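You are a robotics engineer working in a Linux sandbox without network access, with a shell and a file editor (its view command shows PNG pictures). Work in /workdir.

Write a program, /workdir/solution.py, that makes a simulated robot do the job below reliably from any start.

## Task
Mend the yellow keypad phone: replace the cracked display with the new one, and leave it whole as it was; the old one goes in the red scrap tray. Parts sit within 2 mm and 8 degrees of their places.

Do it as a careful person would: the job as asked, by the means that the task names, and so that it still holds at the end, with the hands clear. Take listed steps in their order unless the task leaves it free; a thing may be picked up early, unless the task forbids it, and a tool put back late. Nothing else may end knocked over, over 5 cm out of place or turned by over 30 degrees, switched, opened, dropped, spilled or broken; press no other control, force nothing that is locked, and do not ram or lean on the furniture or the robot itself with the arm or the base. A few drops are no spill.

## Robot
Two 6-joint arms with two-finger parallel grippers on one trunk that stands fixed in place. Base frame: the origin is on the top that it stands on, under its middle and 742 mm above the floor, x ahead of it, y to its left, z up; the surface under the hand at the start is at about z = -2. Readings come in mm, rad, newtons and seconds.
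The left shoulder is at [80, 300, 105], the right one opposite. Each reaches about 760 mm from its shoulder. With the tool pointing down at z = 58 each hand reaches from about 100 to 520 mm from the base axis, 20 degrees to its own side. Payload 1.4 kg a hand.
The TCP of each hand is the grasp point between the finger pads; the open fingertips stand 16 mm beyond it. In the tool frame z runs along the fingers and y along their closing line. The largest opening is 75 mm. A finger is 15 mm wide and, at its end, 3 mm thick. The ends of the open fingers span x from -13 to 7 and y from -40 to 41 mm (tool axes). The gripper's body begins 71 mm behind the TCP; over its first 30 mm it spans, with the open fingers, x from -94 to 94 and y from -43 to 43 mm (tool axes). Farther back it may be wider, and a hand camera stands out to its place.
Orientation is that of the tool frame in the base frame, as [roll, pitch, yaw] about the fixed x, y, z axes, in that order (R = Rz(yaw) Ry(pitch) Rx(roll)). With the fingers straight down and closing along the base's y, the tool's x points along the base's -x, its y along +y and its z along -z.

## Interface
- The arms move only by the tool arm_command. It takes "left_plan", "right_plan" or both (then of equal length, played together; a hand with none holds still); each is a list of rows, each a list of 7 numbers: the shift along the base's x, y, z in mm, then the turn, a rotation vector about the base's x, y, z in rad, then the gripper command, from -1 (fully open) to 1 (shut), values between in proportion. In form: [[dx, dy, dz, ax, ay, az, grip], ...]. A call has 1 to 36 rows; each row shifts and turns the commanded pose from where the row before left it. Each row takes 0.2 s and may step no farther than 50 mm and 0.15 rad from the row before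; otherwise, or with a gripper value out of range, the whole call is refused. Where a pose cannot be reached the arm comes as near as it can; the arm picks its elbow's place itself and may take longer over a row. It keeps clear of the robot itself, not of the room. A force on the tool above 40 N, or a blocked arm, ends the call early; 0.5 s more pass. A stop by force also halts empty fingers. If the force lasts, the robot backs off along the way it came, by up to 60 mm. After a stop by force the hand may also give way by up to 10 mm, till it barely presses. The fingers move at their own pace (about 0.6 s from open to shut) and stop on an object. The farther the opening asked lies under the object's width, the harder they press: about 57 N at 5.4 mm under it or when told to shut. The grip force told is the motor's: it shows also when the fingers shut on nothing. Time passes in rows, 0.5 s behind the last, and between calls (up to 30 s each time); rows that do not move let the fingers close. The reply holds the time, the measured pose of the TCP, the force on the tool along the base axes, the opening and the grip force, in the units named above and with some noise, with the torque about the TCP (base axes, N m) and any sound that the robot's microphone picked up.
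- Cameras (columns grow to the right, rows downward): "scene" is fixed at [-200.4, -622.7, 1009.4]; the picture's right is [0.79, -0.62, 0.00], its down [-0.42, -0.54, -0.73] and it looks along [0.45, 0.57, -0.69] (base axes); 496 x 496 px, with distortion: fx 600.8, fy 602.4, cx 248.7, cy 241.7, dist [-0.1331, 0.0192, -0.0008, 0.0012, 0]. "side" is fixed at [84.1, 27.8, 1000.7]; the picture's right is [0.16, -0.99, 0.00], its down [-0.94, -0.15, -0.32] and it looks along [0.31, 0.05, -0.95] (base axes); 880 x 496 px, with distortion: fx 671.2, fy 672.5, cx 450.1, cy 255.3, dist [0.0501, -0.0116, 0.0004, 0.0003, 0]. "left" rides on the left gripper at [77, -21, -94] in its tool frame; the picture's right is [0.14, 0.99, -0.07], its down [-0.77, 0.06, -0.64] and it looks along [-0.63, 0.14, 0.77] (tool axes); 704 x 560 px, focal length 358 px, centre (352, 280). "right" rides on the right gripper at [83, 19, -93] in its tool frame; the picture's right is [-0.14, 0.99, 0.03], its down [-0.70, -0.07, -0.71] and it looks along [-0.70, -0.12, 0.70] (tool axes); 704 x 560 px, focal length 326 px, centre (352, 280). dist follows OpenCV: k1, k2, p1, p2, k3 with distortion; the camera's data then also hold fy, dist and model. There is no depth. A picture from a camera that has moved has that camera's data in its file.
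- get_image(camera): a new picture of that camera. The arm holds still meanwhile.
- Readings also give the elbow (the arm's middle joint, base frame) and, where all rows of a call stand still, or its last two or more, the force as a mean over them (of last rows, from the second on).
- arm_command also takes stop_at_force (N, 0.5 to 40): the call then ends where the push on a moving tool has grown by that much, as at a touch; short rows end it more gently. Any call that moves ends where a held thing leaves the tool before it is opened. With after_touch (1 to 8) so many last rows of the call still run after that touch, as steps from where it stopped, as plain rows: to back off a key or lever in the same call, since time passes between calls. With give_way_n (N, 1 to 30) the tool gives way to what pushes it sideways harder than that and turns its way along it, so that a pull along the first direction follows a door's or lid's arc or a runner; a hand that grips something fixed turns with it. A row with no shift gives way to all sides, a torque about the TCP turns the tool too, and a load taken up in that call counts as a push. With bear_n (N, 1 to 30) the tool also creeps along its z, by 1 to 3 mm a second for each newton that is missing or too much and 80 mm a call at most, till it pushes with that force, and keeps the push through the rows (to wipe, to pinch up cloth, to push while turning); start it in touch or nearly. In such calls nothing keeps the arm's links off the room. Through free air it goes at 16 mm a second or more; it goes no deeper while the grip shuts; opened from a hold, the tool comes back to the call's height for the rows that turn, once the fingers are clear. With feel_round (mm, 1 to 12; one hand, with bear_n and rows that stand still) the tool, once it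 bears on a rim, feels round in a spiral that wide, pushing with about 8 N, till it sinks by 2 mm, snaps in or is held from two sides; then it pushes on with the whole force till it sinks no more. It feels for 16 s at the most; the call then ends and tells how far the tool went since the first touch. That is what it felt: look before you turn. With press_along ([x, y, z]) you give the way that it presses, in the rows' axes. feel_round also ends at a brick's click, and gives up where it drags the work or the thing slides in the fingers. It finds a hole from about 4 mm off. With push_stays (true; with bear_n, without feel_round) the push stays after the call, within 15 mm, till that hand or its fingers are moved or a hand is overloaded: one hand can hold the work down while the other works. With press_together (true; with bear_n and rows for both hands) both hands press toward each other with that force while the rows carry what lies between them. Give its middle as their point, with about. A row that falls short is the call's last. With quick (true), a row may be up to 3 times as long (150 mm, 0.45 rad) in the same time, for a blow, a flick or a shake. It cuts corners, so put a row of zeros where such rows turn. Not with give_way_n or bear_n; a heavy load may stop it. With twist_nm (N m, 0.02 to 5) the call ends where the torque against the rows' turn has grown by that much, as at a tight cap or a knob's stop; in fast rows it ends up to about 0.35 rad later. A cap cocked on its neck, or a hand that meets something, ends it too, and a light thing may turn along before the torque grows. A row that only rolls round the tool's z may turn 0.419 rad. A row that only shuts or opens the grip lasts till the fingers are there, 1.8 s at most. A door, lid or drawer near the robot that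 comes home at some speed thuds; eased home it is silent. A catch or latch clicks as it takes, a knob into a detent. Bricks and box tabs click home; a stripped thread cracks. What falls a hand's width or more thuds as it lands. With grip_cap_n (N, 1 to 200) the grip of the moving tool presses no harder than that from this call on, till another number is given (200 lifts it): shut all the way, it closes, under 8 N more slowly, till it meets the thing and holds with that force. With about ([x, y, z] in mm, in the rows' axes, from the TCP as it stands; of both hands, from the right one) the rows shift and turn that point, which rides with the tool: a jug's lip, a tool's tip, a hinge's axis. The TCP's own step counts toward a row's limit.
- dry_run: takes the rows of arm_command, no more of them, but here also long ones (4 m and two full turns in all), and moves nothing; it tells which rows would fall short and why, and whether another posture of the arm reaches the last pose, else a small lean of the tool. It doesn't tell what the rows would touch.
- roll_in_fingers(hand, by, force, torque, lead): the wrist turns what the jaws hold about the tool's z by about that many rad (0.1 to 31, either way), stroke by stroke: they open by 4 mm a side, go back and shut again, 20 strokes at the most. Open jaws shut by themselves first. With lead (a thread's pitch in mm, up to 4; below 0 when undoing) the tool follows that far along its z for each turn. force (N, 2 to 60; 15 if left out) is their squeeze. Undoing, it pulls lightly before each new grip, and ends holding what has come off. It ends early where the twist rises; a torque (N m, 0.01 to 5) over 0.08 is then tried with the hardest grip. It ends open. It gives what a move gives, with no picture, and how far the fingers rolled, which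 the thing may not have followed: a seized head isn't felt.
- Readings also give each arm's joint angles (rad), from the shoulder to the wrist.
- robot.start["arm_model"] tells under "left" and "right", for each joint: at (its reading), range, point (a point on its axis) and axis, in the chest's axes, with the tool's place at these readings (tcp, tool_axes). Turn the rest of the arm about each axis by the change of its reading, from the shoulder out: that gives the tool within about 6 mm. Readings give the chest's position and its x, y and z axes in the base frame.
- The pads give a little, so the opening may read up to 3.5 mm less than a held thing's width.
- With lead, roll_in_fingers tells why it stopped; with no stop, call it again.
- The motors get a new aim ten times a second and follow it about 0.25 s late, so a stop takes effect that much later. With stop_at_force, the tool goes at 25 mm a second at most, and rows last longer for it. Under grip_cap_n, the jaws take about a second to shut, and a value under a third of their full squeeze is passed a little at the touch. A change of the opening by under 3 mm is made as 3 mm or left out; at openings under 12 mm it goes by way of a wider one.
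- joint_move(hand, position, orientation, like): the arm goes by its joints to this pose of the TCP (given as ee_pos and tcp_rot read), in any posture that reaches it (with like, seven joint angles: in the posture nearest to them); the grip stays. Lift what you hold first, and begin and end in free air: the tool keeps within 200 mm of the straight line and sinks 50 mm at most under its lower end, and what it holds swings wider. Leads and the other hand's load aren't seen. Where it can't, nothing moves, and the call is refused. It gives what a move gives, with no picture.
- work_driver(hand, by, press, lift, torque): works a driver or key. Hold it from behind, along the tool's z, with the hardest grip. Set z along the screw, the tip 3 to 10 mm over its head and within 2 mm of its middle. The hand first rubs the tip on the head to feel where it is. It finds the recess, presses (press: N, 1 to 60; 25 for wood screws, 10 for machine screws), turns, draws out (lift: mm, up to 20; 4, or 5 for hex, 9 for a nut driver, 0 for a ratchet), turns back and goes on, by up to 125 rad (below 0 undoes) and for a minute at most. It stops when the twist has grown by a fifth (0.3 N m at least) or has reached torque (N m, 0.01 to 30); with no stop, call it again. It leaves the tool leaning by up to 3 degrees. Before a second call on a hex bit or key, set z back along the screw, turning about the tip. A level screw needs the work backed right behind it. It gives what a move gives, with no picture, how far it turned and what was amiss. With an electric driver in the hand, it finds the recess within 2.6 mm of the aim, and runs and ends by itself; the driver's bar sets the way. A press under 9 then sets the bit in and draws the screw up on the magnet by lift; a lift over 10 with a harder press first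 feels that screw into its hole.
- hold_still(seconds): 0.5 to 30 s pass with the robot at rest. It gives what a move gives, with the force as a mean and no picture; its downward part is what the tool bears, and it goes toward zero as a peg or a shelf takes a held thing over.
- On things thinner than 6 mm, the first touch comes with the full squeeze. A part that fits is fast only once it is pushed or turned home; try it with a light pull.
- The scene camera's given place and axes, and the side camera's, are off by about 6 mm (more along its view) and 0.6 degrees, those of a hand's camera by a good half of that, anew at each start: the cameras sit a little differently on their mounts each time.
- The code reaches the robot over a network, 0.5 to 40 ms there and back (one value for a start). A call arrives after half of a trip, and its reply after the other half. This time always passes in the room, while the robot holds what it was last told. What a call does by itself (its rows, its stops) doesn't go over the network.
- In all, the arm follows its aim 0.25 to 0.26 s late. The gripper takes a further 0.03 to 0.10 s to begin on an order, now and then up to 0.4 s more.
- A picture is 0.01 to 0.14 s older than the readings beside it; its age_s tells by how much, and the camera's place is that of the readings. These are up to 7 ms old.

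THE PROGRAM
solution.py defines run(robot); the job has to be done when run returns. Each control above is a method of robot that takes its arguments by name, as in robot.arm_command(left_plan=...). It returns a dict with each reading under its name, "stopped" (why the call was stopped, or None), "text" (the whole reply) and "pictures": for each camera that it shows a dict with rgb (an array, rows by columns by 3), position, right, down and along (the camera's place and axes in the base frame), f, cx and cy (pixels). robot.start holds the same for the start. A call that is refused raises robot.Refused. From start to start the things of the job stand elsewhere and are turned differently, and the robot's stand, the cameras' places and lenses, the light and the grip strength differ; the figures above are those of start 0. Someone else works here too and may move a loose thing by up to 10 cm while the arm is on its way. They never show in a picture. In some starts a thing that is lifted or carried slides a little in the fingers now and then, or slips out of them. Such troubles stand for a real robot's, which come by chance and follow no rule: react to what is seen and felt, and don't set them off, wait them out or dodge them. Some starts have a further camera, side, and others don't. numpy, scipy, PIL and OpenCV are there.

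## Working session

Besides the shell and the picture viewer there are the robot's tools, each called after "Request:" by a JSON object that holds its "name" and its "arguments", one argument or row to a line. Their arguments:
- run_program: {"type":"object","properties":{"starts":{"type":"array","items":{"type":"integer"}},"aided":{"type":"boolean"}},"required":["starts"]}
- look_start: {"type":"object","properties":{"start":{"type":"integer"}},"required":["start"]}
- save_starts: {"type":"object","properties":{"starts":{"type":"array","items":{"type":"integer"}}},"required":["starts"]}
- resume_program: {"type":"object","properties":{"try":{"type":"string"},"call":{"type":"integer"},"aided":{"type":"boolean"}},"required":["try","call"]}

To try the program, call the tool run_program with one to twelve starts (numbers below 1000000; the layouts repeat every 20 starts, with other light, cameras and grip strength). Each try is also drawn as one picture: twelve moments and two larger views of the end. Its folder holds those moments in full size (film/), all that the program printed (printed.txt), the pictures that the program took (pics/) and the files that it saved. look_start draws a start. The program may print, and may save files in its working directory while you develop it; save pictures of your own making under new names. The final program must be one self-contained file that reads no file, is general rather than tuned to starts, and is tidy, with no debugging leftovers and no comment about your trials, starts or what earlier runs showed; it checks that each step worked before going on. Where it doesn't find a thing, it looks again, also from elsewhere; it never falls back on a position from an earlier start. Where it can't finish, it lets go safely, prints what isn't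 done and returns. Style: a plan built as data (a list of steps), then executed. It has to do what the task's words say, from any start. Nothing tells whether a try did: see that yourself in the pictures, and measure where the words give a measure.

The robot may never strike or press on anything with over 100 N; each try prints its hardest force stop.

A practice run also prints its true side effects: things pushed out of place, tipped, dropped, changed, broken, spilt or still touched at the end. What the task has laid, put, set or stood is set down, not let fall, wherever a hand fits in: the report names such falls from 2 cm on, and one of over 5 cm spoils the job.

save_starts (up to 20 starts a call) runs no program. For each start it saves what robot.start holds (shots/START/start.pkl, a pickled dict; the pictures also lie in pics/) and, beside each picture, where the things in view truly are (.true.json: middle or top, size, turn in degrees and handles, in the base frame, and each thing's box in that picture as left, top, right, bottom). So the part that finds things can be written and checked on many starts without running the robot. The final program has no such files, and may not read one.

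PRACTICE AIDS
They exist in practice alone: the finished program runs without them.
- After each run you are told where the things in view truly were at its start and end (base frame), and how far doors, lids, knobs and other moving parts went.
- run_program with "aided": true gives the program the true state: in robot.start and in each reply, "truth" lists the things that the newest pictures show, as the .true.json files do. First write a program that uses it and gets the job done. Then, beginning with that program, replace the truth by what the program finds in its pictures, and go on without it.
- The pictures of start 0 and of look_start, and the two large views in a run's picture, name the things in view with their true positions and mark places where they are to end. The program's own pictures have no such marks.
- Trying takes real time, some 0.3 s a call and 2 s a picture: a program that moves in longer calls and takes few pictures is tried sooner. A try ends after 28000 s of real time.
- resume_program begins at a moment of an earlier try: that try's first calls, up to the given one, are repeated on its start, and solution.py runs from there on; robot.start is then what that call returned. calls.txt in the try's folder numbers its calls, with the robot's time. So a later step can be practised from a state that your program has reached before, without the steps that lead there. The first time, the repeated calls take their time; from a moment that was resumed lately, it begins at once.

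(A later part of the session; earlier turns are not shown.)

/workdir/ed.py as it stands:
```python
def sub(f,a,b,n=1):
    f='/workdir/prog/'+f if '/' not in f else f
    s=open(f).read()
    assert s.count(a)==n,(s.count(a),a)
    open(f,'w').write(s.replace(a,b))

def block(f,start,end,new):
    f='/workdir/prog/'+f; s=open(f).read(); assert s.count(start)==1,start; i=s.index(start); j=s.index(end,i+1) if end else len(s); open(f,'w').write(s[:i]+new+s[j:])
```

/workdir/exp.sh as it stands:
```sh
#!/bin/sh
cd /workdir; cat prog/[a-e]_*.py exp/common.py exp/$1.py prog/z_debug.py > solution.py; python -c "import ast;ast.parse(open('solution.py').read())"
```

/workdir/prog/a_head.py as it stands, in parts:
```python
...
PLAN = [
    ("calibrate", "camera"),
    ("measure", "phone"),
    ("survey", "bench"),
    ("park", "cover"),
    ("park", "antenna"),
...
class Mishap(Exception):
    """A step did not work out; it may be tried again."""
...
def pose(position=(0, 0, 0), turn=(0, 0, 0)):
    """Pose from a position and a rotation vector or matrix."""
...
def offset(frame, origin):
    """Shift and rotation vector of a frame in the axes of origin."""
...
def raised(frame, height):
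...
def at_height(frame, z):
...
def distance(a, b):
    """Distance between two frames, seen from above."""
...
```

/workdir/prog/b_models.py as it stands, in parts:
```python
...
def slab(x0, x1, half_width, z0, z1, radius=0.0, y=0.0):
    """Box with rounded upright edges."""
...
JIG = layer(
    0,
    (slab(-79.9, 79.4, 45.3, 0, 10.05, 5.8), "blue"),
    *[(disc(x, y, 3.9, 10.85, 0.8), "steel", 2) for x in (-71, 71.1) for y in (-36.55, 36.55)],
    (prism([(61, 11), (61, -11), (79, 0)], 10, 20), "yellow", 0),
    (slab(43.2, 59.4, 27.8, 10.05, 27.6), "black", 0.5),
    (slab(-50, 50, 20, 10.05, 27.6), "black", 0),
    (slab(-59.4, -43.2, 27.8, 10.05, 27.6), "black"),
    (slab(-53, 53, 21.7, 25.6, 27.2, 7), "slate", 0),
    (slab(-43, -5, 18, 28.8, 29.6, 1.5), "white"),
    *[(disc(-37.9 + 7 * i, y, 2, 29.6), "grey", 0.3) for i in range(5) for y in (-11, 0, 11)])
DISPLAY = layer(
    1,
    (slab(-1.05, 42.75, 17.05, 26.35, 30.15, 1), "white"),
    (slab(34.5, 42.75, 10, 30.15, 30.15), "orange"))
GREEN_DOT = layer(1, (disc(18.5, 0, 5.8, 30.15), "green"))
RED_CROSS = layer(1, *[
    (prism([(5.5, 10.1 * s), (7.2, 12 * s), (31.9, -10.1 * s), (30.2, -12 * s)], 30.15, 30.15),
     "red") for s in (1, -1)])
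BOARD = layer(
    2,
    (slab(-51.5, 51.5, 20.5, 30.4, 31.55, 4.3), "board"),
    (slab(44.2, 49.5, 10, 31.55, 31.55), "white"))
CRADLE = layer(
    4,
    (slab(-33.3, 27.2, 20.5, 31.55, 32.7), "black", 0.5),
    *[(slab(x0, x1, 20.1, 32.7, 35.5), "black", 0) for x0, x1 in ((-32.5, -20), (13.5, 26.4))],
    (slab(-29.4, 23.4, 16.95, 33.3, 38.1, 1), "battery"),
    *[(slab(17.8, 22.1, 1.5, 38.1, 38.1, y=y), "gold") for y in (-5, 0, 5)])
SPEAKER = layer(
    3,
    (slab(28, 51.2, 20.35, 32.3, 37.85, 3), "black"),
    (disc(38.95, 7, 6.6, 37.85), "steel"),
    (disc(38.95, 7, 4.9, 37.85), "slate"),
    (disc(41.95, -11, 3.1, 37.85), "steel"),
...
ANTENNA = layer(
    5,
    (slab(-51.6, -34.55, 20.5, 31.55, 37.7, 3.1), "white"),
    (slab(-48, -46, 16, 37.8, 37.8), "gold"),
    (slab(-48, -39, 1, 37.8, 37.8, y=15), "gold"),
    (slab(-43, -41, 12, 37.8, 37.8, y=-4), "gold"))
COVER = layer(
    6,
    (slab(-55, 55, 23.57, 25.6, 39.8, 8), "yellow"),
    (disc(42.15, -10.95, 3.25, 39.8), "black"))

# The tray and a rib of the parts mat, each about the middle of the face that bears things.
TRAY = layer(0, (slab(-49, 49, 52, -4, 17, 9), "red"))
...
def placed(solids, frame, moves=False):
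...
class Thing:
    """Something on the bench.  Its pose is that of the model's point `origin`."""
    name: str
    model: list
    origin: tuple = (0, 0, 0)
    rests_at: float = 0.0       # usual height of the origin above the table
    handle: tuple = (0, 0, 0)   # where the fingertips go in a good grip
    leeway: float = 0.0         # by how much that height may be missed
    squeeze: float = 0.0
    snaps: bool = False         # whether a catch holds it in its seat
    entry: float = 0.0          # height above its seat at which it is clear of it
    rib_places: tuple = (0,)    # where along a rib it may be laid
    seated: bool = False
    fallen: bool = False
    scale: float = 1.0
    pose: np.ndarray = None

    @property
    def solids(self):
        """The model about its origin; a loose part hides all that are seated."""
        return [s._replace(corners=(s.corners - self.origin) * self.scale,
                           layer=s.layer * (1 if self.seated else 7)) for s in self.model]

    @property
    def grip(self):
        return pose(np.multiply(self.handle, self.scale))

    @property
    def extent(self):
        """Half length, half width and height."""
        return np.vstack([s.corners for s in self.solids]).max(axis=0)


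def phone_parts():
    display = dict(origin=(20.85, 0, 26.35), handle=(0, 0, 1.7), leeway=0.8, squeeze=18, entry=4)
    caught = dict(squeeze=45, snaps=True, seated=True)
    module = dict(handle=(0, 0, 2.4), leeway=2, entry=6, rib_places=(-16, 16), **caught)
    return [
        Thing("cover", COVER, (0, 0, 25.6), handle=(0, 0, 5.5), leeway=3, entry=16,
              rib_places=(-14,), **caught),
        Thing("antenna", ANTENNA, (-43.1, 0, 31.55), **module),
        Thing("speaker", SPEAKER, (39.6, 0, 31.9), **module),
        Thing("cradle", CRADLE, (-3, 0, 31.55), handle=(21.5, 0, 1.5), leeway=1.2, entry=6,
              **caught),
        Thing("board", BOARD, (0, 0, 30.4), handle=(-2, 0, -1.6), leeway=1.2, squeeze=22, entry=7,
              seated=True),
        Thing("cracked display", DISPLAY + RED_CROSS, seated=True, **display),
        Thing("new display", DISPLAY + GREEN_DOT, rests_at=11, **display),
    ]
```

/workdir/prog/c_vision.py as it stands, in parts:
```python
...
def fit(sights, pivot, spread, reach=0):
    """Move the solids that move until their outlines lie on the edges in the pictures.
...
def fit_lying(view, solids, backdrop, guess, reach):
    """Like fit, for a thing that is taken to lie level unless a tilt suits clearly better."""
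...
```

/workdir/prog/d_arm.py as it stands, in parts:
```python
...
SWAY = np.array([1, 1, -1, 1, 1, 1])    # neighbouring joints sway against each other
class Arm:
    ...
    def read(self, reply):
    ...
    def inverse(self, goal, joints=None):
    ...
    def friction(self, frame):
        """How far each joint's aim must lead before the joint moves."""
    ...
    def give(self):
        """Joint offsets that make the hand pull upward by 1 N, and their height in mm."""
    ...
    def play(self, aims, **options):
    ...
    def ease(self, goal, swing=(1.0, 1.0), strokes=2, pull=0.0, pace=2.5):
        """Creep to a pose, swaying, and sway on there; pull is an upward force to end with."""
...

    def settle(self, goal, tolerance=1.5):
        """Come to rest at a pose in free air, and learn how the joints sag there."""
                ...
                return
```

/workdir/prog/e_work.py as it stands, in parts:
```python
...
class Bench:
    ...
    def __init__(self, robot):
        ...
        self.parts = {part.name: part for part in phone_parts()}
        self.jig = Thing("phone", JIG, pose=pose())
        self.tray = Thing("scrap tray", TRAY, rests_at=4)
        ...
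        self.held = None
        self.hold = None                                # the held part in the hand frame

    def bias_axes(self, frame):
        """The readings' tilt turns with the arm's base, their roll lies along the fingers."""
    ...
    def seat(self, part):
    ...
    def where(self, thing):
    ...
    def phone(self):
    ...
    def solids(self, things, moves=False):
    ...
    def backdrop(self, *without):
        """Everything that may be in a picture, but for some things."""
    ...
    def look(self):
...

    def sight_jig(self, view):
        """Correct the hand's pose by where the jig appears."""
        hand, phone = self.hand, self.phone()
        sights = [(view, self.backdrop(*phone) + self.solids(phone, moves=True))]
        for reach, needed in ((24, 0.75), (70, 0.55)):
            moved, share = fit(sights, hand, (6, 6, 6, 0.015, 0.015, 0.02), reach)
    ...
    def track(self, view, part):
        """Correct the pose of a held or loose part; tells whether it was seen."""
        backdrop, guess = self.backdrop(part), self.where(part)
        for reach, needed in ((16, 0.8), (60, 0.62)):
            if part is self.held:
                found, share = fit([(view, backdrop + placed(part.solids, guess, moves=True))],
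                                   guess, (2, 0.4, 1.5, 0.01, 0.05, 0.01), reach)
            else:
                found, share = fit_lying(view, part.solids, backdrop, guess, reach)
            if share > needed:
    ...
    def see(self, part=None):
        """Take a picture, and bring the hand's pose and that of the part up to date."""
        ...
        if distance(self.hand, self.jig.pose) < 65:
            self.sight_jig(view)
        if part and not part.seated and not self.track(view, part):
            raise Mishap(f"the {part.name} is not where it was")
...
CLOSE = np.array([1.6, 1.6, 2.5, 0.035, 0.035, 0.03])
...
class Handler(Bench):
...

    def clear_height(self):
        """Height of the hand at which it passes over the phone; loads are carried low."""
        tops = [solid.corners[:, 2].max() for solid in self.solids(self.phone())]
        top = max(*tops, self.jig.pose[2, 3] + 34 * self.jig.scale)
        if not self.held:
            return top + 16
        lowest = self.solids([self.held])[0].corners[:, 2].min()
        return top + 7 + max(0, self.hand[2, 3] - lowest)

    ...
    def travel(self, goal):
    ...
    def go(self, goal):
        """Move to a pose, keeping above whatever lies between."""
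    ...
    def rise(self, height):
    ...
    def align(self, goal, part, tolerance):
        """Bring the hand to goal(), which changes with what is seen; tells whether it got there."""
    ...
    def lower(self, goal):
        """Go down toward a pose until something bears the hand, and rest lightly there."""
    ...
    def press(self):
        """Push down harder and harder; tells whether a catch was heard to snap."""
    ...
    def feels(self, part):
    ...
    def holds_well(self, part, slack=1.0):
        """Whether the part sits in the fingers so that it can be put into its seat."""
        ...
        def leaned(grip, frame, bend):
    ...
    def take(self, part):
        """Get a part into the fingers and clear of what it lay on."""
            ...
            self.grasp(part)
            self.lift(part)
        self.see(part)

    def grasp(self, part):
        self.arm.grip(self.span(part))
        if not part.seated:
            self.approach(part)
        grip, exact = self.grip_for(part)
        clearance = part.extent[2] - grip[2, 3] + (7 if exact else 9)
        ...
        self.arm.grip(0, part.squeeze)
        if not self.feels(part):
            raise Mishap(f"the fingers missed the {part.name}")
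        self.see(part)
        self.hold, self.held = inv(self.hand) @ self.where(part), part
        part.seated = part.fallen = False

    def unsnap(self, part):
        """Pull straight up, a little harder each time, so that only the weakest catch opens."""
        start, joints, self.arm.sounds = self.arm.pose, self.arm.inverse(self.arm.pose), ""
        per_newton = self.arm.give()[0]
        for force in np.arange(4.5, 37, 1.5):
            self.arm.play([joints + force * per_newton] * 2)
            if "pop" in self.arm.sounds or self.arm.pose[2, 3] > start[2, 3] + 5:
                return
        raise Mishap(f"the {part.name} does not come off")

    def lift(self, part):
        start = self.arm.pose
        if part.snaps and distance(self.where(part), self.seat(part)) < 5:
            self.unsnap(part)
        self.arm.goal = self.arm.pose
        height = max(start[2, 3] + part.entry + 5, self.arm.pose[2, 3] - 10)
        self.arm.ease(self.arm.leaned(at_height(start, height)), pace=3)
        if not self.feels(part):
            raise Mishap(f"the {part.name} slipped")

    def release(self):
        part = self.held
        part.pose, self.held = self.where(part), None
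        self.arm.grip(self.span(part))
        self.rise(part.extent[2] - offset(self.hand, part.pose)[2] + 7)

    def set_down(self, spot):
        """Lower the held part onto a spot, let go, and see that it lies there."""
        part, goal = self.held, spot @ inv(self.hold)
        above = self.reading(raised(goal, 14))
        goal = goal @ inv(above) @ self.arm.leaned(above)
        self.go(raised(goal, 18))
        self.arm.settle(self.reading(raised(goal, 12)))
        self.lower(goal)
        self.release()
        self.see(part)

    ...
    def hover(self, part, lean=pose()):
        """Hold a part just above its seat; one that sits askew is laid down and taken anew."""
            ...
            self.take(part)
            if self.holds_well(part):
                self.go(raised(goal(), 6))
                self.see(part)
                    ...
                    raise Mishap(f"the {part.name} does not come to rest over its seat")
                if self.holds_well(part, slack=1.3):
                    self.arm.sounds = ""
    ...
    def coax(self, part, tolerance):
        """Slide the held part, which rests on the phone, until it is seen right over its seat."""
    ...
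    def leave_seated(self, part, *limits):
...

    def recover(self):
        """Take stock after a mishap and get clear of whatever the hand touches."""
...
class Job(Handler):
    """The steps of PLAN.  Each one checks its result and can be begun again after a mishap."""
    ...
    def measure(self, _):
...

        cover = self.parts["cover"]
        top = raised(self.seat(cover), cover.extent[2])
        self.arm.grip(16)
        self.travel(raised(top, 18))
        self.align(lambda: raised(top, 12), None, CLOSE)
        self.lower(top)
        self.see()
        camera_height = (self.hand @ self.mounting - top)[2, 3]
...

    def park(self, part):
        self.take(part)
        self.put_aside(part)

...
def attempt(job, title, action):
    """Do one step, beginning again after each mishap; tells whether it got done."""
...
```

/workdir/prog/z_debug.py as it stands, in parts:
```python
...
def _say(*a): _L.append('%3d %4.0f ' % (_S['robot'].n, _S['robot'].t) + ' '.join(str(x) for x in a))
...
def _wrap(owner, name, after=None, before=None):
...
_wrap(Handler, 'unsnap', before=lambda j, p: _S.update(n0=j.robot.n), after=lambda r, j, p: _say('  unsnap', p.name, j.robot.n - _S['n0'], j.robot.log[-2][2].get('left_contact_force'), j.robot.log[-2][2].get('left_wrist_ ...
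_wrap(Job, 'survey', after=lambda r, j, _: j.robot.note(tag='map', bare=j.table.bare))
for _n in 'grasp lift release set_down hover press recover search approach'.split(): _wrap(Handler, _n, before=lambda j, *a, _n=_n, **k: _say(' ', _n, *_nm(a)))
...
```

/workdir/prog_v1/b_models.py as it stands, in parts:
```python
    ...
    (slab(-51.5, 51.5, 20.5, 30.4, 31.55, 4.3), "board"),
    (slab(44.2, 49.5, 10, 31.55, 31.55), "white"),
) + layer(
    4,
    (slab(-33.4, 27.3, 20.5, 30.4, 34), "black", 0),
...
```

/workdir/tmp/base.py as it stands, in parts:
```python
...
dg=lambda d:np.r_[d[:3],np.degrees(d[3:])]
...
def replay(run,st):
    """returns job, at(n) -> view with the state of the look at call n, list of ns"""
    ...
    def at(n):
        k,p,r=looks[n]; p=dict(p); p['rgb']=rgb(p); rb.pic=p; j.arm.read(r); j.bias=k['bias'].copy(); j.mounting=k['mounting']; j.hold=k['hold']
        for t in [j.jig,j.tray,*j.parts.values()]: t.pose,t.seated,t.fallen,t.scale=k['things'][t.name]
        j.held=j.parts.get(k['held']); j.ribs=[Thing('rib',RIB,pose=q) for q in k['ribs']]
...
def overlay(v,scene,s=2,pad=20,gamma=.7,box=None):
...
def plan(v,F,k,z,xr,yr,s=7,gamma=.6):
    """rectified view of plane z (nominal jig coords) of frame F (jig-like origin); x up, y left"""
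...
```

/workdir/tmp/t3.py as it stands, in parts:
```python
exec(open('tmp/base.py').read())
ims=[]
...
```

View /workdir/tmp/m.png

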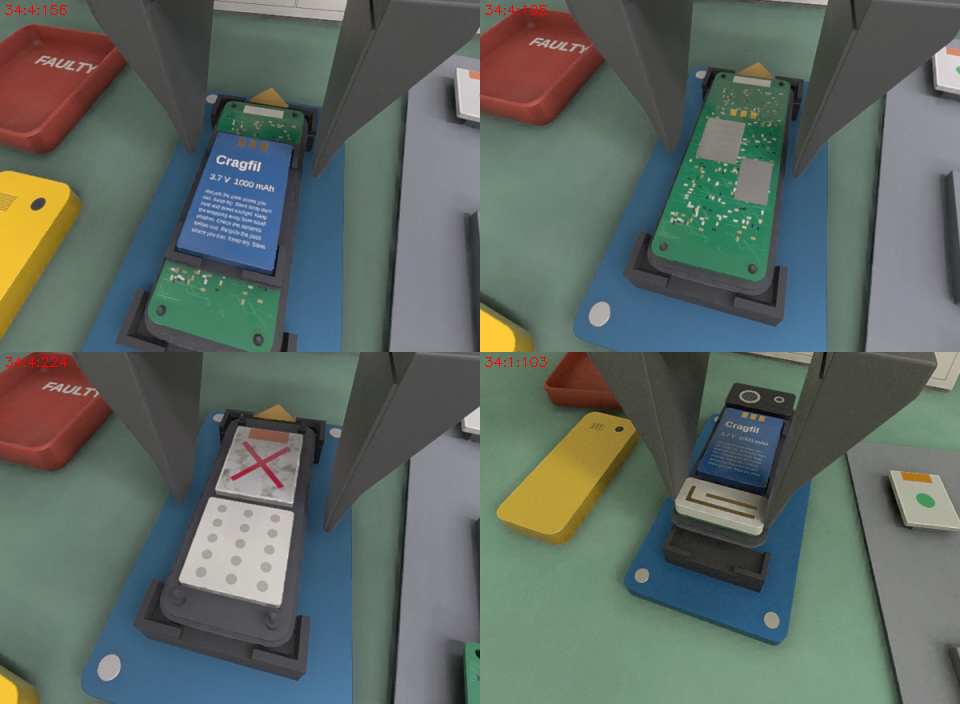

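```bash
cd /workdir && cat > tmp/t.py <<'E'
exec(open('tmp/base.py').read())
ims=[]
for st,n in ((4,191),(9,None),(12,None)):
    j,at,ns=replay(34,st)
    for m in ns:
        v=at(m)
        if j.parts['board'].seated and not j.parts['cradle'].seated and not j.held and distance(j.hand,j.jig.pose)<10: break
    j.sight_jig(v); ims.append(plan(v,j.jig.pose,j.jig.scale,31.55,(-56,56),(-25,25),s=5))
j,at,ns=replay(34,4); v=at(154); j.sight_jig(v); ph=j.phone(); c=overlay(v,j.backdrop(*ph)+j.solids(ph,True),s=2); ims.append(c[:560])
H=max(i.shape[0] for i in ims); cv2.imwrite('tmp/m.png',np.hstack([np.pad(i,((0,H-i.shape[0]),(0,0),(0,0))) for i in ims]))
E
PYTHONPATH=. python tmp/t.py
```

```text
Traceback (most recent call last):
  File "/workdir/tmp/t.py", line 1, in <module>
    exec(open('tmp/base.py').read())
    ~~~~^^^^^^^^^^^^^^^^^^^^^^^^^^^^
  File "<string>", line 1, in <module>
  File "/workdir/dev.py", line 2, in <module>
    import numpy as np, pickle, cv2
ModuleNotFoundError: No module named 'cv2'
```

View /workdir/tmp/m.png

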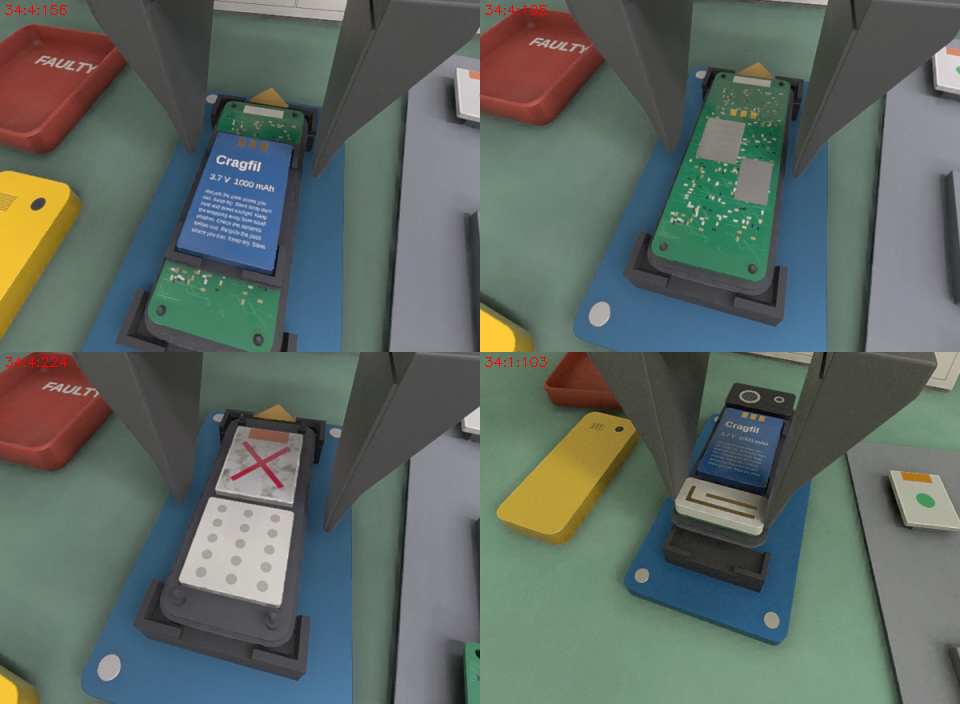

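```bash
cd /workdir && python - < tmp/t.py
```

```text
(no output)
```

View /workdir/tmp/m.png

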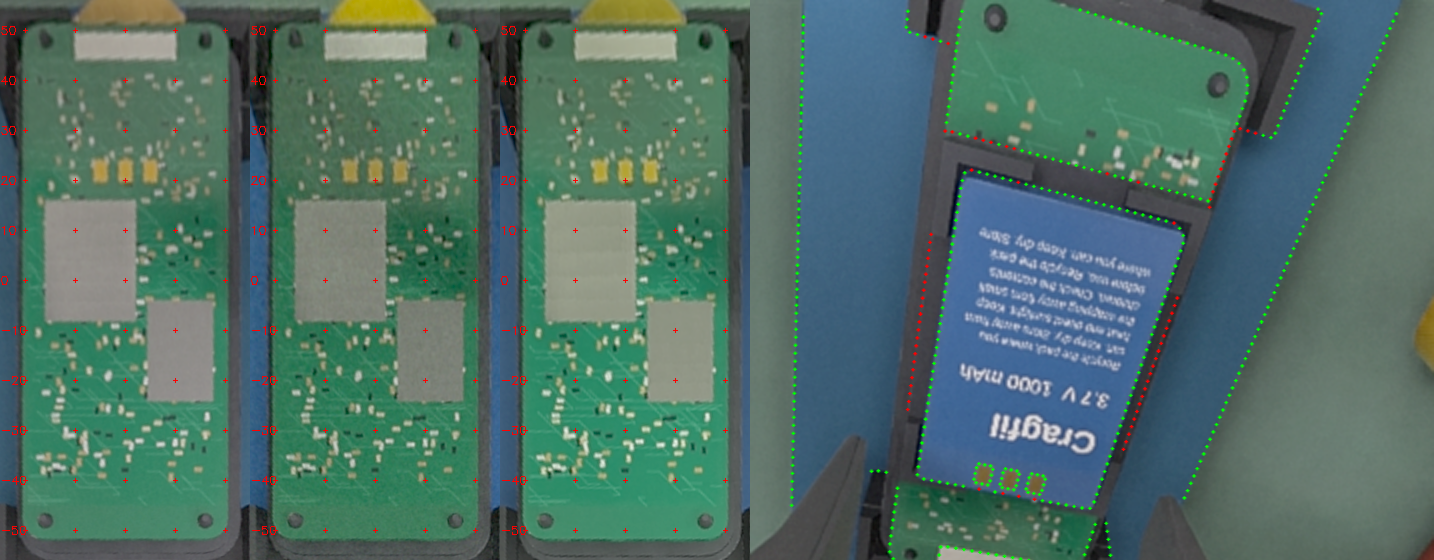

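```bash
cd /workdir && python - <<'E'
from ed import *
import re
m='b_models.py'
sub(m,'''    (slab(-59.4, -43.2, 27.8, 10.05, 27.6), "black"),
    (slab(-53, 53, 21.7, 25.6, 27.2, 7), "slate", 0),
''','''    (slab(-59.4, -43.2, 27.8, 10.05, 27.6), "black"))
FRONT = layer(
    0,
    (slab(-55, 55, 23.5, 23.6, 26, 8), "black", 0),
''')
s=open('prog/'+m).read(); i=s.index('FRONT = layer'); k=s.index('# The tray and a rib')
s=s[:i]+re.sub(r'layer\((\s*)(\d),',lambda q:'layer(%s%d,'%(q[1],int(q[2])+1),s[i:k])+s[k:]; open('prog/'+m,'w').write(s)
sub(m,'''    (slab(44.2, 49.5, 10, 31.55, 31.55), "white"))''','''    (slab(44.2, 49.5, 10, 31.55, 31.55), "white"),
    (slab(-8, 16, 9, 31.55, 31.55, y=7), "grey"),
    (slab(-24, -4, 6.5, 31.55, 31.55, y=-11), "grey"))''')
sub(m,'''    snaps: bool = False         # whether a catch holds it in its seat
''','''    snaps: bool = False         # whether a catch holds it in its seat
    rocking: float = 0.0        # how much it is rocked while it is pulled out of that catch
''')
block(m,'    seated: bool = False\n','def phone_parts','''    seated: bool = False
    fallen: bool = False
    load: tuple = ()            # parts that have come along with it
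    scale: float = 1.0
    pose: np.ndarray = None

    @property
    def solids(self):
        """The model about its origin; a loose part hides all that are seated."""
        return [s._replace(corners=(s.corners - self.origin) * self.scale,
                           layer=s.layer * (1 if self.seated else 8))
                for thing in (self, *self.load) for s in thing.model]

    @property
    def grip(self):
        return pose(np.multiply(self.handle, self.scale))

    @property
    def extent(self):
        """Half length, half width and height."""
        return (np.vstack([s.corners for s in self.model]).max(axis=0) - self.origin) * self.scale


''')
block(m,'def phone_parts',None,'''def phone_parts():
    """Rocking frees the small parts early, but on the cover it works the phone out of the jig."""
    display = dict(origin=(20.85, 0, 26.35), handle=(0, 0, 1.7), leeway=0.8, squeeze=18, entry=4)
    caught = dict(squeeze=45, snaps=True, seated=True)
    small = dict(entry=6, rocking=1.2, **caught)
    module = dict(handle=(0, 0, 2.4), leeway=2, rib_places=(-16, 16), **small)
    return [
        Thing("cover", COVER, (0, 0, 25.6), handle=(0, 0, 5.5), leeway=3, entry=16,
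              rib_places=(-14,), **caught),
        Thing("antenna", ANTENNA, (-43.1, 0, 31.55), **module),
        Thing("speaker", SPEAKER, (39.6, 0, 31.9), **module),
        Thing("cradle", CRADLE, (-3, 0, 31.55), handle=(21.5, 0, 1.5), leeway=1.2, **small),
        Thing("board", BOARD, (0, 0, 30.4), handle=(-2, 0, -1.6), leeway=1.2, squeeze=22, entry=7,
              seated=True),
        Thing("front", FRONT, seated=True),
        Thing("cracked display", DISPLAY + RED_CROSS, seated=True, **display),
        Thing("new display", DISPLAY + GREEN_DOT, rests_at=11, **display),
    ]


''')
sub('d_arm.py','''    def settle(self, goal, tolerance=1.5):''','''    def tug(self, start, force, swing):
        """Pull upward on something that keeps the hand at the pose `start`."""
        aim = self.inverse(start) + force * self.give()[0]
        strokes = (-swing, -swing, swing, swing, 0) if swing else (0, 0)
        self.play(aim + np.outer(strokes, SWAY * self.friction(start)))

    def settle(self, goal, tolerance=1.5):''')
w='e_work.py'
sub(w,'''        self.hold = None                                # the held part in the hand frame
''','''        self.hold = None                                # the held part in the hand frame
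        self.latched = True                             # the phone in its jig
''')
sub(w,'Thing("phone", JIG, pose=pose())','Thing("jig", JIG, pose=pose())')
sub(w,'''    def sight_jig(self, view):
        """Correct the hand's pose by where the jig appears."""
        hand, phone = self.hand, self.phone()
        sights = [(view, self.backdrop(*phone) + self.solids(phone, moves=True))]
''','''    def sights(self, view, things):
        return [(view, self.backdrop(*things) + self.solids(things, moves=True))]

    def sight_jig(self, view, things):
        """Correct the hand's pose by where the jig and what it holds appear."""
        hand, sights = self.hand, self.sights(view, things)
''')
sub(w,'''                found, share = fit([(view, backdrop + placed(part.solids, guess, moves=True))],
                                   guess, (2, 0.4, 1.5, 0.01, 0.05, 0.01), reach)
            else:
                found, share = fit_lying(view, part.solids, backdrop, guess, reach)''','''                found, share = fit(self.sights(view, [part]), guess,
                                   (2, 0.4, 1.5, 0.01, 0.05, 0.01), reach)
            else:
                found, share = fit_lying(view, part.solids, self.backdrop(part), guess, reach)''')
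sub(w,"        backdrop, guess = self.backdrop(part), self.where(part)\n","        guess = self.where(part)\n")
sub(w,"            self.sight_jig(view)\n","            self.sight_jig(view, self.phone())\n")
sub(w,"        lowest = self.solids([self.held])[0].corners[:, 2].min()\n","        lowest = min(solid.corners[:, 2].min() for solid in self.solids([self.held]))\n")
sub(w,'''        if not self.feels(part):
            raise Mishap(f"the fingers missed the {part.name}")
''','''        if not self.feels(part):
            part.pose, part.seated = self.where(part), False
            raise Mishap(f"the fingers missed the {part.name}")
''')
block(w,'    def unsnap(self, part):','    def release(self):','''    def unsnap(self, part):
        """Pull a little harder each time, so that only the weakest catch opens."""
        start, self.arm.sounds = self.arm.pose, ""
        for force in np.geomspace(4, 36, 30):
            self.arm.tug(start, force, part.rocking)
            if "pop" in self.arm.sounds or self.arm.pose[2, 3] > start[2, 3] + 5:
                self.latched &= self.arm.sounds.count("pop") < 2
                return
        raise Mishap(f"the {part.name} does not come off")

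    def lift(self, part):
        start = self.arm.pose
        caught = part.snaps and not part.load and distance(self.where(part), self.seat(part)) < 5
        if caught:
            self.unsnap(part)
        self.arm.goal = self.arm.pose
        height = max(start[2, 3] + part.entry + 5, self.arm.pose[2, 3] - 10)
        self.arm.ease(self.arm.leaned(at_height(start, height)), pace=3)
        if not self.feels(part):
            raise Mishap(f"the {part.name} slipped")
        if caught:
            self.require_parted(part)

    def require_parted(self, part):
        """Check that the rest of the phone has stayed in the jig under the lifted part."""
        if part.name == "cover":
            self.travel(self.where(part) @ pose((25, 0, 0)) @ inv(self.hold))
        view, rest = self.look(), self.phone()[1:]
        self.sight_jig(view, [self.jig])
        if fit(self.sights(view, rest), self.seat(part), (1, 1, 2, 0.01, 0.01, 0.01))[1] < 0.55:
            part.load, self.latched = tuple(rest), False
            for piece in rest:
                piece.pose, piece.seated = None, False
            raise Mishap("the phone has come out of the jig")

''')
sub(w,'''            if self.holds_well(part):
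                self.go''','''            if part.load or self.holds_well(part):
                self.go''')
sub(w,"                if self.holds_well(part, slack=1.3):","                if part.load or self.holds_well(part, slack=1.3):")
sub(w,'''    def recover(self):''','''    def touch_phone(self):
        """Rest the fingertips on the middle of the phone; gives the pose of its top."""
        top = at_height(self.jig.pose, self.phone_height())
        self.arm.grip(16)
        self.go(raised(top, 18))
        self.align(lambda: raised(top, 12), None, CLOSE)
        self.lower(top)
        return top

    def secure_phone(self):
        """If the phone has come out of the jig's catch, put it back and press it home."""
        for part in self.parts.values():
            if part.load:
                self.hover(part)
                self.lower(self.seat(part) @ inv(self.hold))
                self.coax(part, 0.8)
                self.leave_seated(part, 2.0, 3.0, 0.08)
                for piece in part.load:
                    piece.seated = True
                part.load = ()
        if not self.latched and not self.held:
            self.arm.sounds = ""
            self.touch_phone()
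            self.press()
            self.rise(16)
            self.latched = True

    def recover(self):''')
sub(w,'''    def clear_height(self):
        """Height of the hand at which it passes over the phone; loads are carried low."""
        tops = [solid.corners[:, 2].max() for solid in self.solids(self.phone())]
        top = max(*tops, self.jig.pose[2, 3] + 34 * self.jig.scale)
''','''    def phone_height(self):
        return max(solid.corners[:, 2].max() for solid in self.solids(self.phone()))

    def clear_height(self):
        """Height of the hand at which it passes over the phone; loads are carried low."""
        top = max(self.phone_height(), self.jig.pose[2, 3] + 34 * self.jig.scale)
''')
sub(w,'''        cover = self.parts["cover"]
        top = raised(self.seat(cover), cover.extent[2])
        self.arm.grip(16)
        self.travel(raised(top, 18))
        self.align(lambda: raised(top, 12), None, CLOSE)
        self.lower(top)
''','''        top = self.touch_phone()
''')
sub(w,'''    def park(self, part):
''','''    def park(self, part):
        self.secure_phone()
''')
sub('z_debug.py',"_wrap(Job, 'survey'","_wrap(Handler, 'require_parted', after=lambda r, j, p: _say('  parted', _S.pop('q', '')))\n_wrap(Job, 'survey'")
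sub('/workdir/tmp/base.py',"t.pose,t.seated,t.fallen,t.scale=k['things'][t.name]","t.pose,t.seated,t.fallen,t.scale=k['things'].get(t.name) or (k['things']['phone'] if t.name=='jig' else (None,True,False,j.jig.scale))")
E
cat > exp/e4.py <<'E'
def run(robot):
    j = Job(robot); a = j.arm
    def do(verb, name): return attempt(j, verb + name, lambda: getattr(j, verb)(j.parts.get(name)))
    def pull(p): j.secure_phone(); j.take(p)
    j.pull = pull
    for verb, name in PLAN[:3]:
        if not do(verb, name): return
    for name, n, rock in (('cover', 3, 1.0), ('cover', 0, 0), ('antenna', 4, 0), ('antenna', 6, 1.2), ('speaker', 4, 1.2), ('cradle', 3, 1.2)):
        j.parts[name].rocking = rock
        for _ in range(n):
            if not (do('pull', name) and do('snap_on', name)): return
        if (rock > 1.1 or n == 0) and not do('park', name): return
E
./exp.sh e4
cat > tmp/t.py <<'E'
exec(open('tmp/base.py').read())
for st in (1,4,9,12):
    j,at,ns=replay(34,st); last=None
    for m in ns:
        v=at(m)
        if j.held and j.held is not last and j.held.snaps and j.held.name!='cover':
            last=j.held; rest=j.phone()[1:]; b=j.bias.copy(); j.sight_jig(v,[j.jig]); F,q=fit(j.sights(v,rest),j.seat(last),(1,1,2,.01,.01,.01)); print(st,m,last.name,round(q,2),dg(offset(F,j.seat(last))),dg(j.bias-b))
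E
python - < tmp/t.py
```

```text
1 103 antenna 0.17 [ 0.65  0.65  3.25 -0.02 -0.33  0.31] [ 0.21  0.31 -0.41  0.    0.06  0.07]
4 104 antenna 0.91 [-0.06 -0.03  0.42  0.07  0.42  0.01] [ 0.04 -0.93 -0.43  0.02  0.01  0.03]
4 138 speaker 1.0 [-0.02 -0.03  0.27  0.11  0.16  0.1 ] [ 0.42 -0.35 -0.14 -0.01  0.07  0.09]
4 174 cradle 1.0 [ 0.11 -0.13  0.54  0.01  0.03  0.  ] [ 1.06  0.12 -0.43 -0.01  0.19  0.15]
9 99 antenna 0.93 [-0.6  -0.08  0.51  0.17  0.2   0.05] [ 0.1   0.05  0.07 -0.03  0.08  0.12]
9 133 speaker 0.91 [-0.11 -0.05  0.26  0.15  0.26  0.06] [0.28 0.18 0.06 0.02 0.12 0.1 ]
9 167 cradle 0.91 [ 0.22 -0.08  0.15  0.1   0.22 -0.  ] [ 0.66 -0.1  -0.12  0.04  0.15  0.11]
12 106 antenna 0.93 [0.05 0.   0.2  0.05 0.33 0.02] [-0.29 -0.01 -0.48  0.05 -0.05  0.09]
12 146 speaker 0.96 [ 0.37  0.05 -0.49  0.07  0.31 -0.  ] [ 0.11  0.23 -0.71 -0.07  0.28  0.06]
12 177 cradle 0.96 [0.03 0.01 0.11 0.04 0.15 0.03] [-0.27 -0.68 -0.38 -0.02  0.03 -0.03]
```

```bash
cd /workdir && python - <<'E'
from ed import *
w='e_work.py'
sub(w,'''            self.lift(part)
        self.see(part)
''','''            self.lift(part)
        if self.may_be_caught(part, within=30):
            self.require_parted(part)
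        self.see(part)

    def may_be_caught(self, part, within=5):
        return part.snaps and not part.load and distance(self.where(part), self.seat(part)) < within
''')
sub(w,'''        caught = part.snaps and not part.load and distance(self.where(part), self.seat(part)) < 5
        if caught:
''','''        if self.may_be_caught(part):
''')
sub(w,'''        if caught:
            self.require_parted(part)
''','')
sub(w,'''            self.travel(self.where(part) @ pose((25, 0, 0)) @ inv(self.hold))''','''            self.travel(self.seat(part) @ pose((25, 0, part.entry + 6)) @ inv(self.hold))''')
E
./exp.sh e4
```

```text
(no output)
```

Request:
{"name": "run_program", "arguments": {
  "starts": [1,6],
  "aided": true
}}

```text
start 1: the program ran to its end; ended at 2182 s after 1330 calls; force stops 0; side effects: none; picture: runs/036_start1/film.png
truly, at the start (base frame, mm): new display middle [338.0, -2.0, 11.0], turned -84.0 degrees; keypad phone front middle [314.0, 113.0, 26.0], turned -95.0 degrees; yellow phone cover middle [314.0, 113.0, 30.0], turned -95.0 degrees; red scrap tray top [433.0, 250.0, 2.0], turned -82.0 degrees; phone earpiece middle [387.0, -313.0, 11.0], turned -95.0 degrees; front camera middle [391.0, -266.0, 11.0], turned -95.0 degrees; red scrap tray middle [433.0, 250.0, 8.0], turned -82.0 degrees; rear camera middle [382.0, -359.0, 11.0], turned -95.0 degrees; headphone jack middle [395.0, -222.0, 11.0], turned -95.0 degrees; large shield middle [335.0, -265.0, 10.0], turned -95.0 degrees; small main board middle [328.0, -336.0, 10.0], turned -95.0 degrees; small shield middle [340.0, -215.0, 10.0], turned -95.0 degrees; blue parts mat middle [282.0, -280.0, 3.0], turned -95.0 degrees; memory card reader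 middle [279.0, -211.0, 11.0], turned -95.0 degrees; leaflet middle [547.0, -491.0, 130.0], turned -95.0 degrees; leaflet middle [603.0, 137.0, 130.0], turned -95.0 degrees
truly, at the end (base frame, mm): new display middle [338.0, -2.0, 11.0], turned -84.0 degrees; long circuit board middle [313.0, 113.0, 27.0], turned -96.0 degrees; blue phone battery middle [199.0, 175.0, 2.0], turned -96.0 degrees; keypad phone front middle [313.0, 113.0, 25.0], turned -95.0 degrees; speaker module middle [172.0, 105.0, 1.0], turned -96.0 degrees; antenna module middle [211.0, 101.0, 1.0], turned -96.0 degrees; battery cradle middle [199.0, 174.0, 0.0], turned -96.0 degrees; yellow phone cover middle [304.0, 225.0, 5.0], turned -96.0 degrees; red scrap tray top [433.0, 250.0, 2.0], turned -82.0 degrees; phone earpiece middle [387.0, -313.0, 11.0], turned -95.0 degrees; front camera middle [391.0, -266.0, 11.0], turned -95.0 degrees; rear camera middle [382.0, -359.0, 11.0], turned -95.0 degrees; headphone jack middle [395.0, -222.0, 11.0], turned -95.0 degrees; large shield middle [335.0, -265.0, 10.0], turned -95.0 degrees; small main board middle [328.0, -336.0, 10.0], turned -95.0 degrees; small shield middle [340.0, -215.0, 10.0], turned -95.0 degrees
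pullantenna: the phone has come out of the jig
pullantenna: the phone has come out of the jig
pullcradle: the cradle slipped
pullcradle: the fingers missed the cradle
pullcradle: the cradle slipped
pullcradle: the cradle slipped
parkcradle: the cradle slipped

start 6: the program ran to its end; ended at 1206 s after 752 calls; force stops 0; side effects: kp antenna is still touched; picture: runs/036_start6/film.png
truly, at the start (base frame, mm): new display middle [341.0, 32.0, 9.0], turned -82.0 degrees; keypad phone front middle [228.0, 170.0, 25.0], turned -76.0 degrees; yellow phone cover middle [228.0, 170.0, 30.0], turned -76.0 degrees; red scrap tray top [297.0, 329.0, -1.0], turned -81.0 degrees; red scrap tray middle [297.0, 329.0, 5.0], turned -81.0 degrees; small main board middle [390.0, -250.0, 8.0], turned -76.0 degrees; rear camera middle [451.0, -254.0, 9.0], turned -76.0 degrees; phone earpiece middle [440.0, -208.0, 8.0], turned -76.0 degrees; large shield middle [373.0, -181.0, 8.0], turned -76.0 degrees; blue parts mat middle [326.0, -213.0, 1.0], turned -76.0 degrees; small phone frame middle [277.0, -279.0, 9.0], turned -76.0 degrees; leaflet middle [477.0, 281.0, 123.0], turned -79.0 degrees; front camera middle [429.0, -163.0, 9.0], turned -76.0 degrees; sim reader middle [311.0, -193.0, 8.0], turned -76.0 degrees; vibration motor middle [259.0, -206.0, 8.0], turned -76.0 degrees; small shield middle [361.0, -131.0, 8.0], turned -76.0 degrees
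truly, at the end (base frame, mm): new display middle [341.0, 32.0, 9.0], turned -82.0 degrees; long circuit board middle [228.0, 170.0, 28.0], turned -76.0 degrees; blue phone battery middle [224.0, 169.0, 34.0], turned -76.0 degrees; keypad phone front middle [228.0, 170.0, 25.0], turned -76.0 degrees; speaker module middle [269.0, 180.0, 33.0], turned -76.0 degrees; antenna module middle [177.0, 161.0, 50.0], turned -75.0 degrees; battery cradle middle [225.0, 169.0, 32.0], turned -76.0 degrees; yellow phone cover middle [223.0, -49.0, 10.0], turned -82.0 degrees; red scrap tray top [297.0, 329.0, -1.0], turned -81.0 degrees; small main board middle [390.0, -250.0, 8.0], turned -76.0 degrees; rear camera middle [451.0, -254.0, 9.0], turned -76.0 degrees; phone earpiece middle [440.0, -208.0, 8.0], turned -76.0 degrees; large shield middle [373.0, -181.0, 8.0], turned -76.0 degrees; blue parts mat middle [326.0, -213.0, 1.0], turned -76.0 degrees; small phone frame middle [277.0, -279.0, 9.0], turned -76.0 degrees; front camera middle [429.0, -163.0, 9.0], turned -76.0 degrees
pullcover: the phone has come out of the jig
snap_onantenna: the antenna is not in its seat
snap_onantenna: the antenna is not in its seat
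pullantenna: the phone has come out of the jig
pullantenna: the antenna is not where it was
pullantenna: the antenna is not where it was
pullantenna: the antenna is not where it was
pullantenna: the antenna is not where it was
pullantenna: the antenna is not where it was
pullantenna: the antenna is not where it was
```

```bash
cd /workdir && for s in 1 6; do echo S$s; grep -h "unsnap\|MISHAP\|parted" runs/036_start$s/debug.txt | sed 's/  */ /g' | cut -c1-120; done
```

```text
S1
 57 97 unsnap cover 5 [1.4, -0.3, -4.1] [-0.21, 0.09, 0.07] pop
 60 102 parted [1.0, 0.87]
 63 103 parted [0.99, 0.89]
 99 165 unsnap cover 14 [-0.5, -0.5, -9.0] [0.1, 0.14, 0.0] pop
102 170 parted [1.0, 0.87]
105 171 parted [1.0, 0.88]
140 232 unsnap cover 11 [0.6, -0.4, -7.0] [0.04, 0.14, 0.05] pop
143 236 parted [1.0, 0.87]
146 237 parted [1.0, 0.87]
194 303 unsnap cover 24 [0.5, -0.3, -15.8] [0.08, -0.05, -0.01] pop
197 308 parted [1.0, 0.86]
247 384 unsnap antenna 27 [1.4, 0.5, -20.2] [0.03, -0.01, 0.01] pop
249 388 parted [0.99, 0.93]
251 388 parted [0.99, 0.92]
301 455 unsnap antenna 25 [-1.0, 1.5, -18.7] [-0.05, -0.06, -0.01] pop
303 458 !! MISHAP the phone has come out of the jig [0.96, 0.17]
375 579 unsnap antenna 27 [1.3, 1.1, -21.6] [-0.03, -0.04, -0.06] pop
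377 583 !! MISHAP the phone has come out of the jig [0.93, 0.12]
444 687 unsnap antenna 26 [2.1, -0.1, -18.3] [0.0, 0.08, -0.01] pop, pop
446 691 parted [0.99, 0.93]
448 691 parted [0.99, 0.93]
516 798 unsnap antenna 25 [0.4, -0.3, -17.6] [-0.16, -0.07, -0.01] pop
518 801 parted [0.99, 0.92]
520 801 parted [0.99, 0.93]
572 871 unsnap antenna 25 [2.3, 0.3, -16.8] [-0.03, 0.06, -0.02] pop
574 875 parted [0.99, 0.93]
576 875 parted [0.99, 0.94]
618 944 unsnap antenna 14 [0.4, -0.3, -8.0] [0.07, 0.08, 0.03] pop
620 947 parted [0.99, 0.94]
622 947 parted [0.99, 0.93]
662 1013 unsnap antenna 14 [0.3, -0.5, -9.9] [-0.11, 0.11, -0.03] pop
664 1016 parted [1.0, 0.93]
666 1016 parted [1.0, 0.94]
725 1150 unsnap antenna 12 [0.2, -1.1, -9.4] [-0.02, 0.09, -0.01] pop, pop, pop
727 1152 parted [0.99, 0.74]
729 1152 parted [0.99, 0.73]
782 1250 unsnap antenna 14 [0.4, -0.3, -9.1] [-0.1, 0.1, 0.07] pop
784 1253 parted [0.99, 0.92]
786 1253 parted [0.99, 0.93]
827 1321 unsnap antenna 16 [0.6, -1.9, -8.5] [0.07, 0.16, -0.03] pop
829 1324 parted [0.99, 0.93]
831 1324 parted [0.99, 0.95]
870 1390 unsnap antenna 14 [1.2, -1.5, -7.7] [-0.09, 0.11, 0.01] pop
872 1392 parted [0.99, 0.92]
874 1392 parted [0.99, 0.93]
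916 1460 unsnap antenna 16 [1.4, -0.9, -11.0] [0.04, 0.17, 0.03] pop
918 1463 parted [0.99, 0.94]
950 1530 unsnap speaker 6 [1.7, -2.0, -4.2] [-0.07, -0.04, 0.0] pop
952 1533 parted [1.0, 0.95]
954 1533 parted [1.0, 0.95]
986 1585 unsnap speaker 9 [-1.6, 0.8, -7.0] [-0.04, -0.01, -0.04] pop
988 1588 parted [1.0, 0.95]
990 1588 parted [1.0, 0.95]
1025 1649 unsnap speaker 7 [-0.4, 0.0, -2.1] [-0.08, 0.06, 0.03] pop
1027 1652 parted [1.0, 0.94]
1029 1652 parted [1.0, 0.94]
1061 1707 unsnap speaker 7 [0.3, -0.3, -0.8] [-0.1, 0.0, 0.01] pop
1063 1710 parted [0.99, 0.92]
1065 1710 parted [0.99, 0.92]
1102 1774 unsnap speaker 12 [3.8, -2.6, -6.9] [0.06, 0.09, -0.03] pop
1104 1777 parted [1.0, 0.94]
1132 1836 unsnap cradle 4 [3.0, -2.0, -1.1] [0.08, -0.04, 0.0] 
1133 1839 !! MISHAP the cradle slipped 
1145 1859 !! MISHAP the fingers missed the cradle 
1164 1894 unsnap cradle 4 [5.5, -3.8, -1.1] [0.08, -0.04, 0.01] 
1165 1896 !! MISHAP the cradle slipped 
1181 1921 unsnap cradle 3 [-0.2, 0.0, -3.8] [-0.02, 0.09, 0.07] pop
1183 1924 parted [0.95, 0.99]
1185 1924 parted [0.95, 0.99]
1215 1977 unsnap cradle 5 [5.2, -4.8, 0.0] [0.12, 0.0, 0.05] 
1216 1979 !! MISHAP the cradle slipped 
1232 2006 unsnap cradle 2 [-0.2, 0.2, -1.2] [-0.09, 0.01, 0.03] pop
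1234 2009 parted [0.96, 1.0]
1236 2009 parted [0.95, 1.0]
1269 2071 unsnap cradle 4 [0.4, -1.6, -2.9] [0.0, 0.06, -0.02] pop
1271 2074 parted [0.96, 1.0]
1273 2074 parted [0.96, 1.0]
1300 2122 unsnap cradle 2 [2.8, -0.3, -0.5] [0.07, -0.05, -0.01] 
1301 2124 !! MISHAP the cradle slipped 
1317 2151 unsnap cradle 2 [0.5, -1.0, -3.2] [-0.1, -0.06, 0.08] pop
1319 2154 parted [0.95, 1.0]
S6
 60 102 unsnap cover 6 [1.0, 0.4, -5.7] [-0.04, 0.19, -0.01] pop
 63 107 parted [0.98, 0.96]
 66 108 parted [1.0, 1.0]
 94 157 unsnap cover 5 [-0.6, 0.4, -4.4] [-0.07, 0.05, -0.03] pop
 97 163 !! MISHAP the phone has come out of the jig [1.0, 0.01]
146 256 unsnap cover 15 [0.1, -1.0, -10.0] [-0.22, 0.17, 0.0] pop
149 261 parted [0.97, 0.99]
152 262 parted [1.0, 0.99]
189 325 unsnap cover 14 [1.0, 0.3, -7.6] [-0.04, 0.03, -0.08] pop
192 330 parted [1.0, 0.9]
195 332 parted [0.99, 0.99]
249 412 unsnap cover 27 [2.5, 0.6, -20.0] [-0.08, -0.16, -0.03] pop
252 419 parted [0.99, 0.97]
304 502 unsnap antenna 26 [1.7, 0.3, -19.2] [-0.09, 0.01, 0.09] pop
306 509 parted [0.99, 0.91]
308 509 parted [0.99, 0.93]
319 529 !! MISHAP the antenna is not in its seat 
322 534 parted [0.99, 0.9]
380 620 unsnap antenna 26 [3.7, 3.5, -17.0] [-0.08, 0.0, -0.02] pop
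382 624 parted [0.99, 0.9]
384 624 parted [0.99, 0.89]
435 690 unsnap antenna 26 [1.5, 1.0, -18.3] [-0.09, -0.08, 0.02] pop
437 696 parted [0.99, 0.89]
439 696 parted [0.99, 0.89]
449 714 !! MISHAP the antenna is not in its seat 
452 718 parted [0.99, 0.9]
513 812 unsnap antenna 26 [-0.3, 2.8, -19.2] [-0.15, -0.1, 0.06] pop
515 815 parted [1.0, 0.92]
517 815 parted [0.99, 0.91]
552 874 unsnap antenna 10 [-0.7, 1.5, -7.8] [-0.08, 0.1, 0.0] pop
554 876 parted [0.99, 0.88]
556 876 parted [0.99, 0.88]
596 949 unsnap antenna 11 [0.3, -0.1, -5.7] [-0.1, 0.06, 0.06] pop
598 952 parted [0.99, 0.88]
600 952 parted [0.99, 0.87]
640 1022 unsnap antenna 13 [-0.3, 0.4, -8.5] [-0.13, 0.02, -0.02] pop
642 1025 parted [0.99, 0.88]
644 1025 parted [0.98, 0.88]
686 1100 unsnap antenna 12 [1.3, -1.8, -7.5] [-0.11, 0.05, 0.02] pop
688 1103 parted [0.99, 0.89]
690 1103 parted [0.99, 0.87]
732 1179 unsnap antenna 13 [1.6, 0.3, -6.7] [-0.21, 0.0, 0.04] pop, pop, pop
734 1182 !! MISHAP the phone has come out of the jig [0.99, 0.49]
737 1186 !! MISHAP the antenna is not where it was [0.99, 0.54, 0.54]
740 1190 !! MISHAP the antenna is not where it was [0.99, 0.5, 0.5]
743 1194 !! MISHAP the antenna is not where it was [0.99, 0.52, 0.52]
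746 1198 !! MISHAP the antenna is not where it was [0.98, 0.52, 0.52]
749 1202 !! MISHAP the antenna is not where it was [0.98, 0.52, 0.47]
752 1206 !! MISHAP the antenna is not where it was [0.98, 0.52, 0.52]
```

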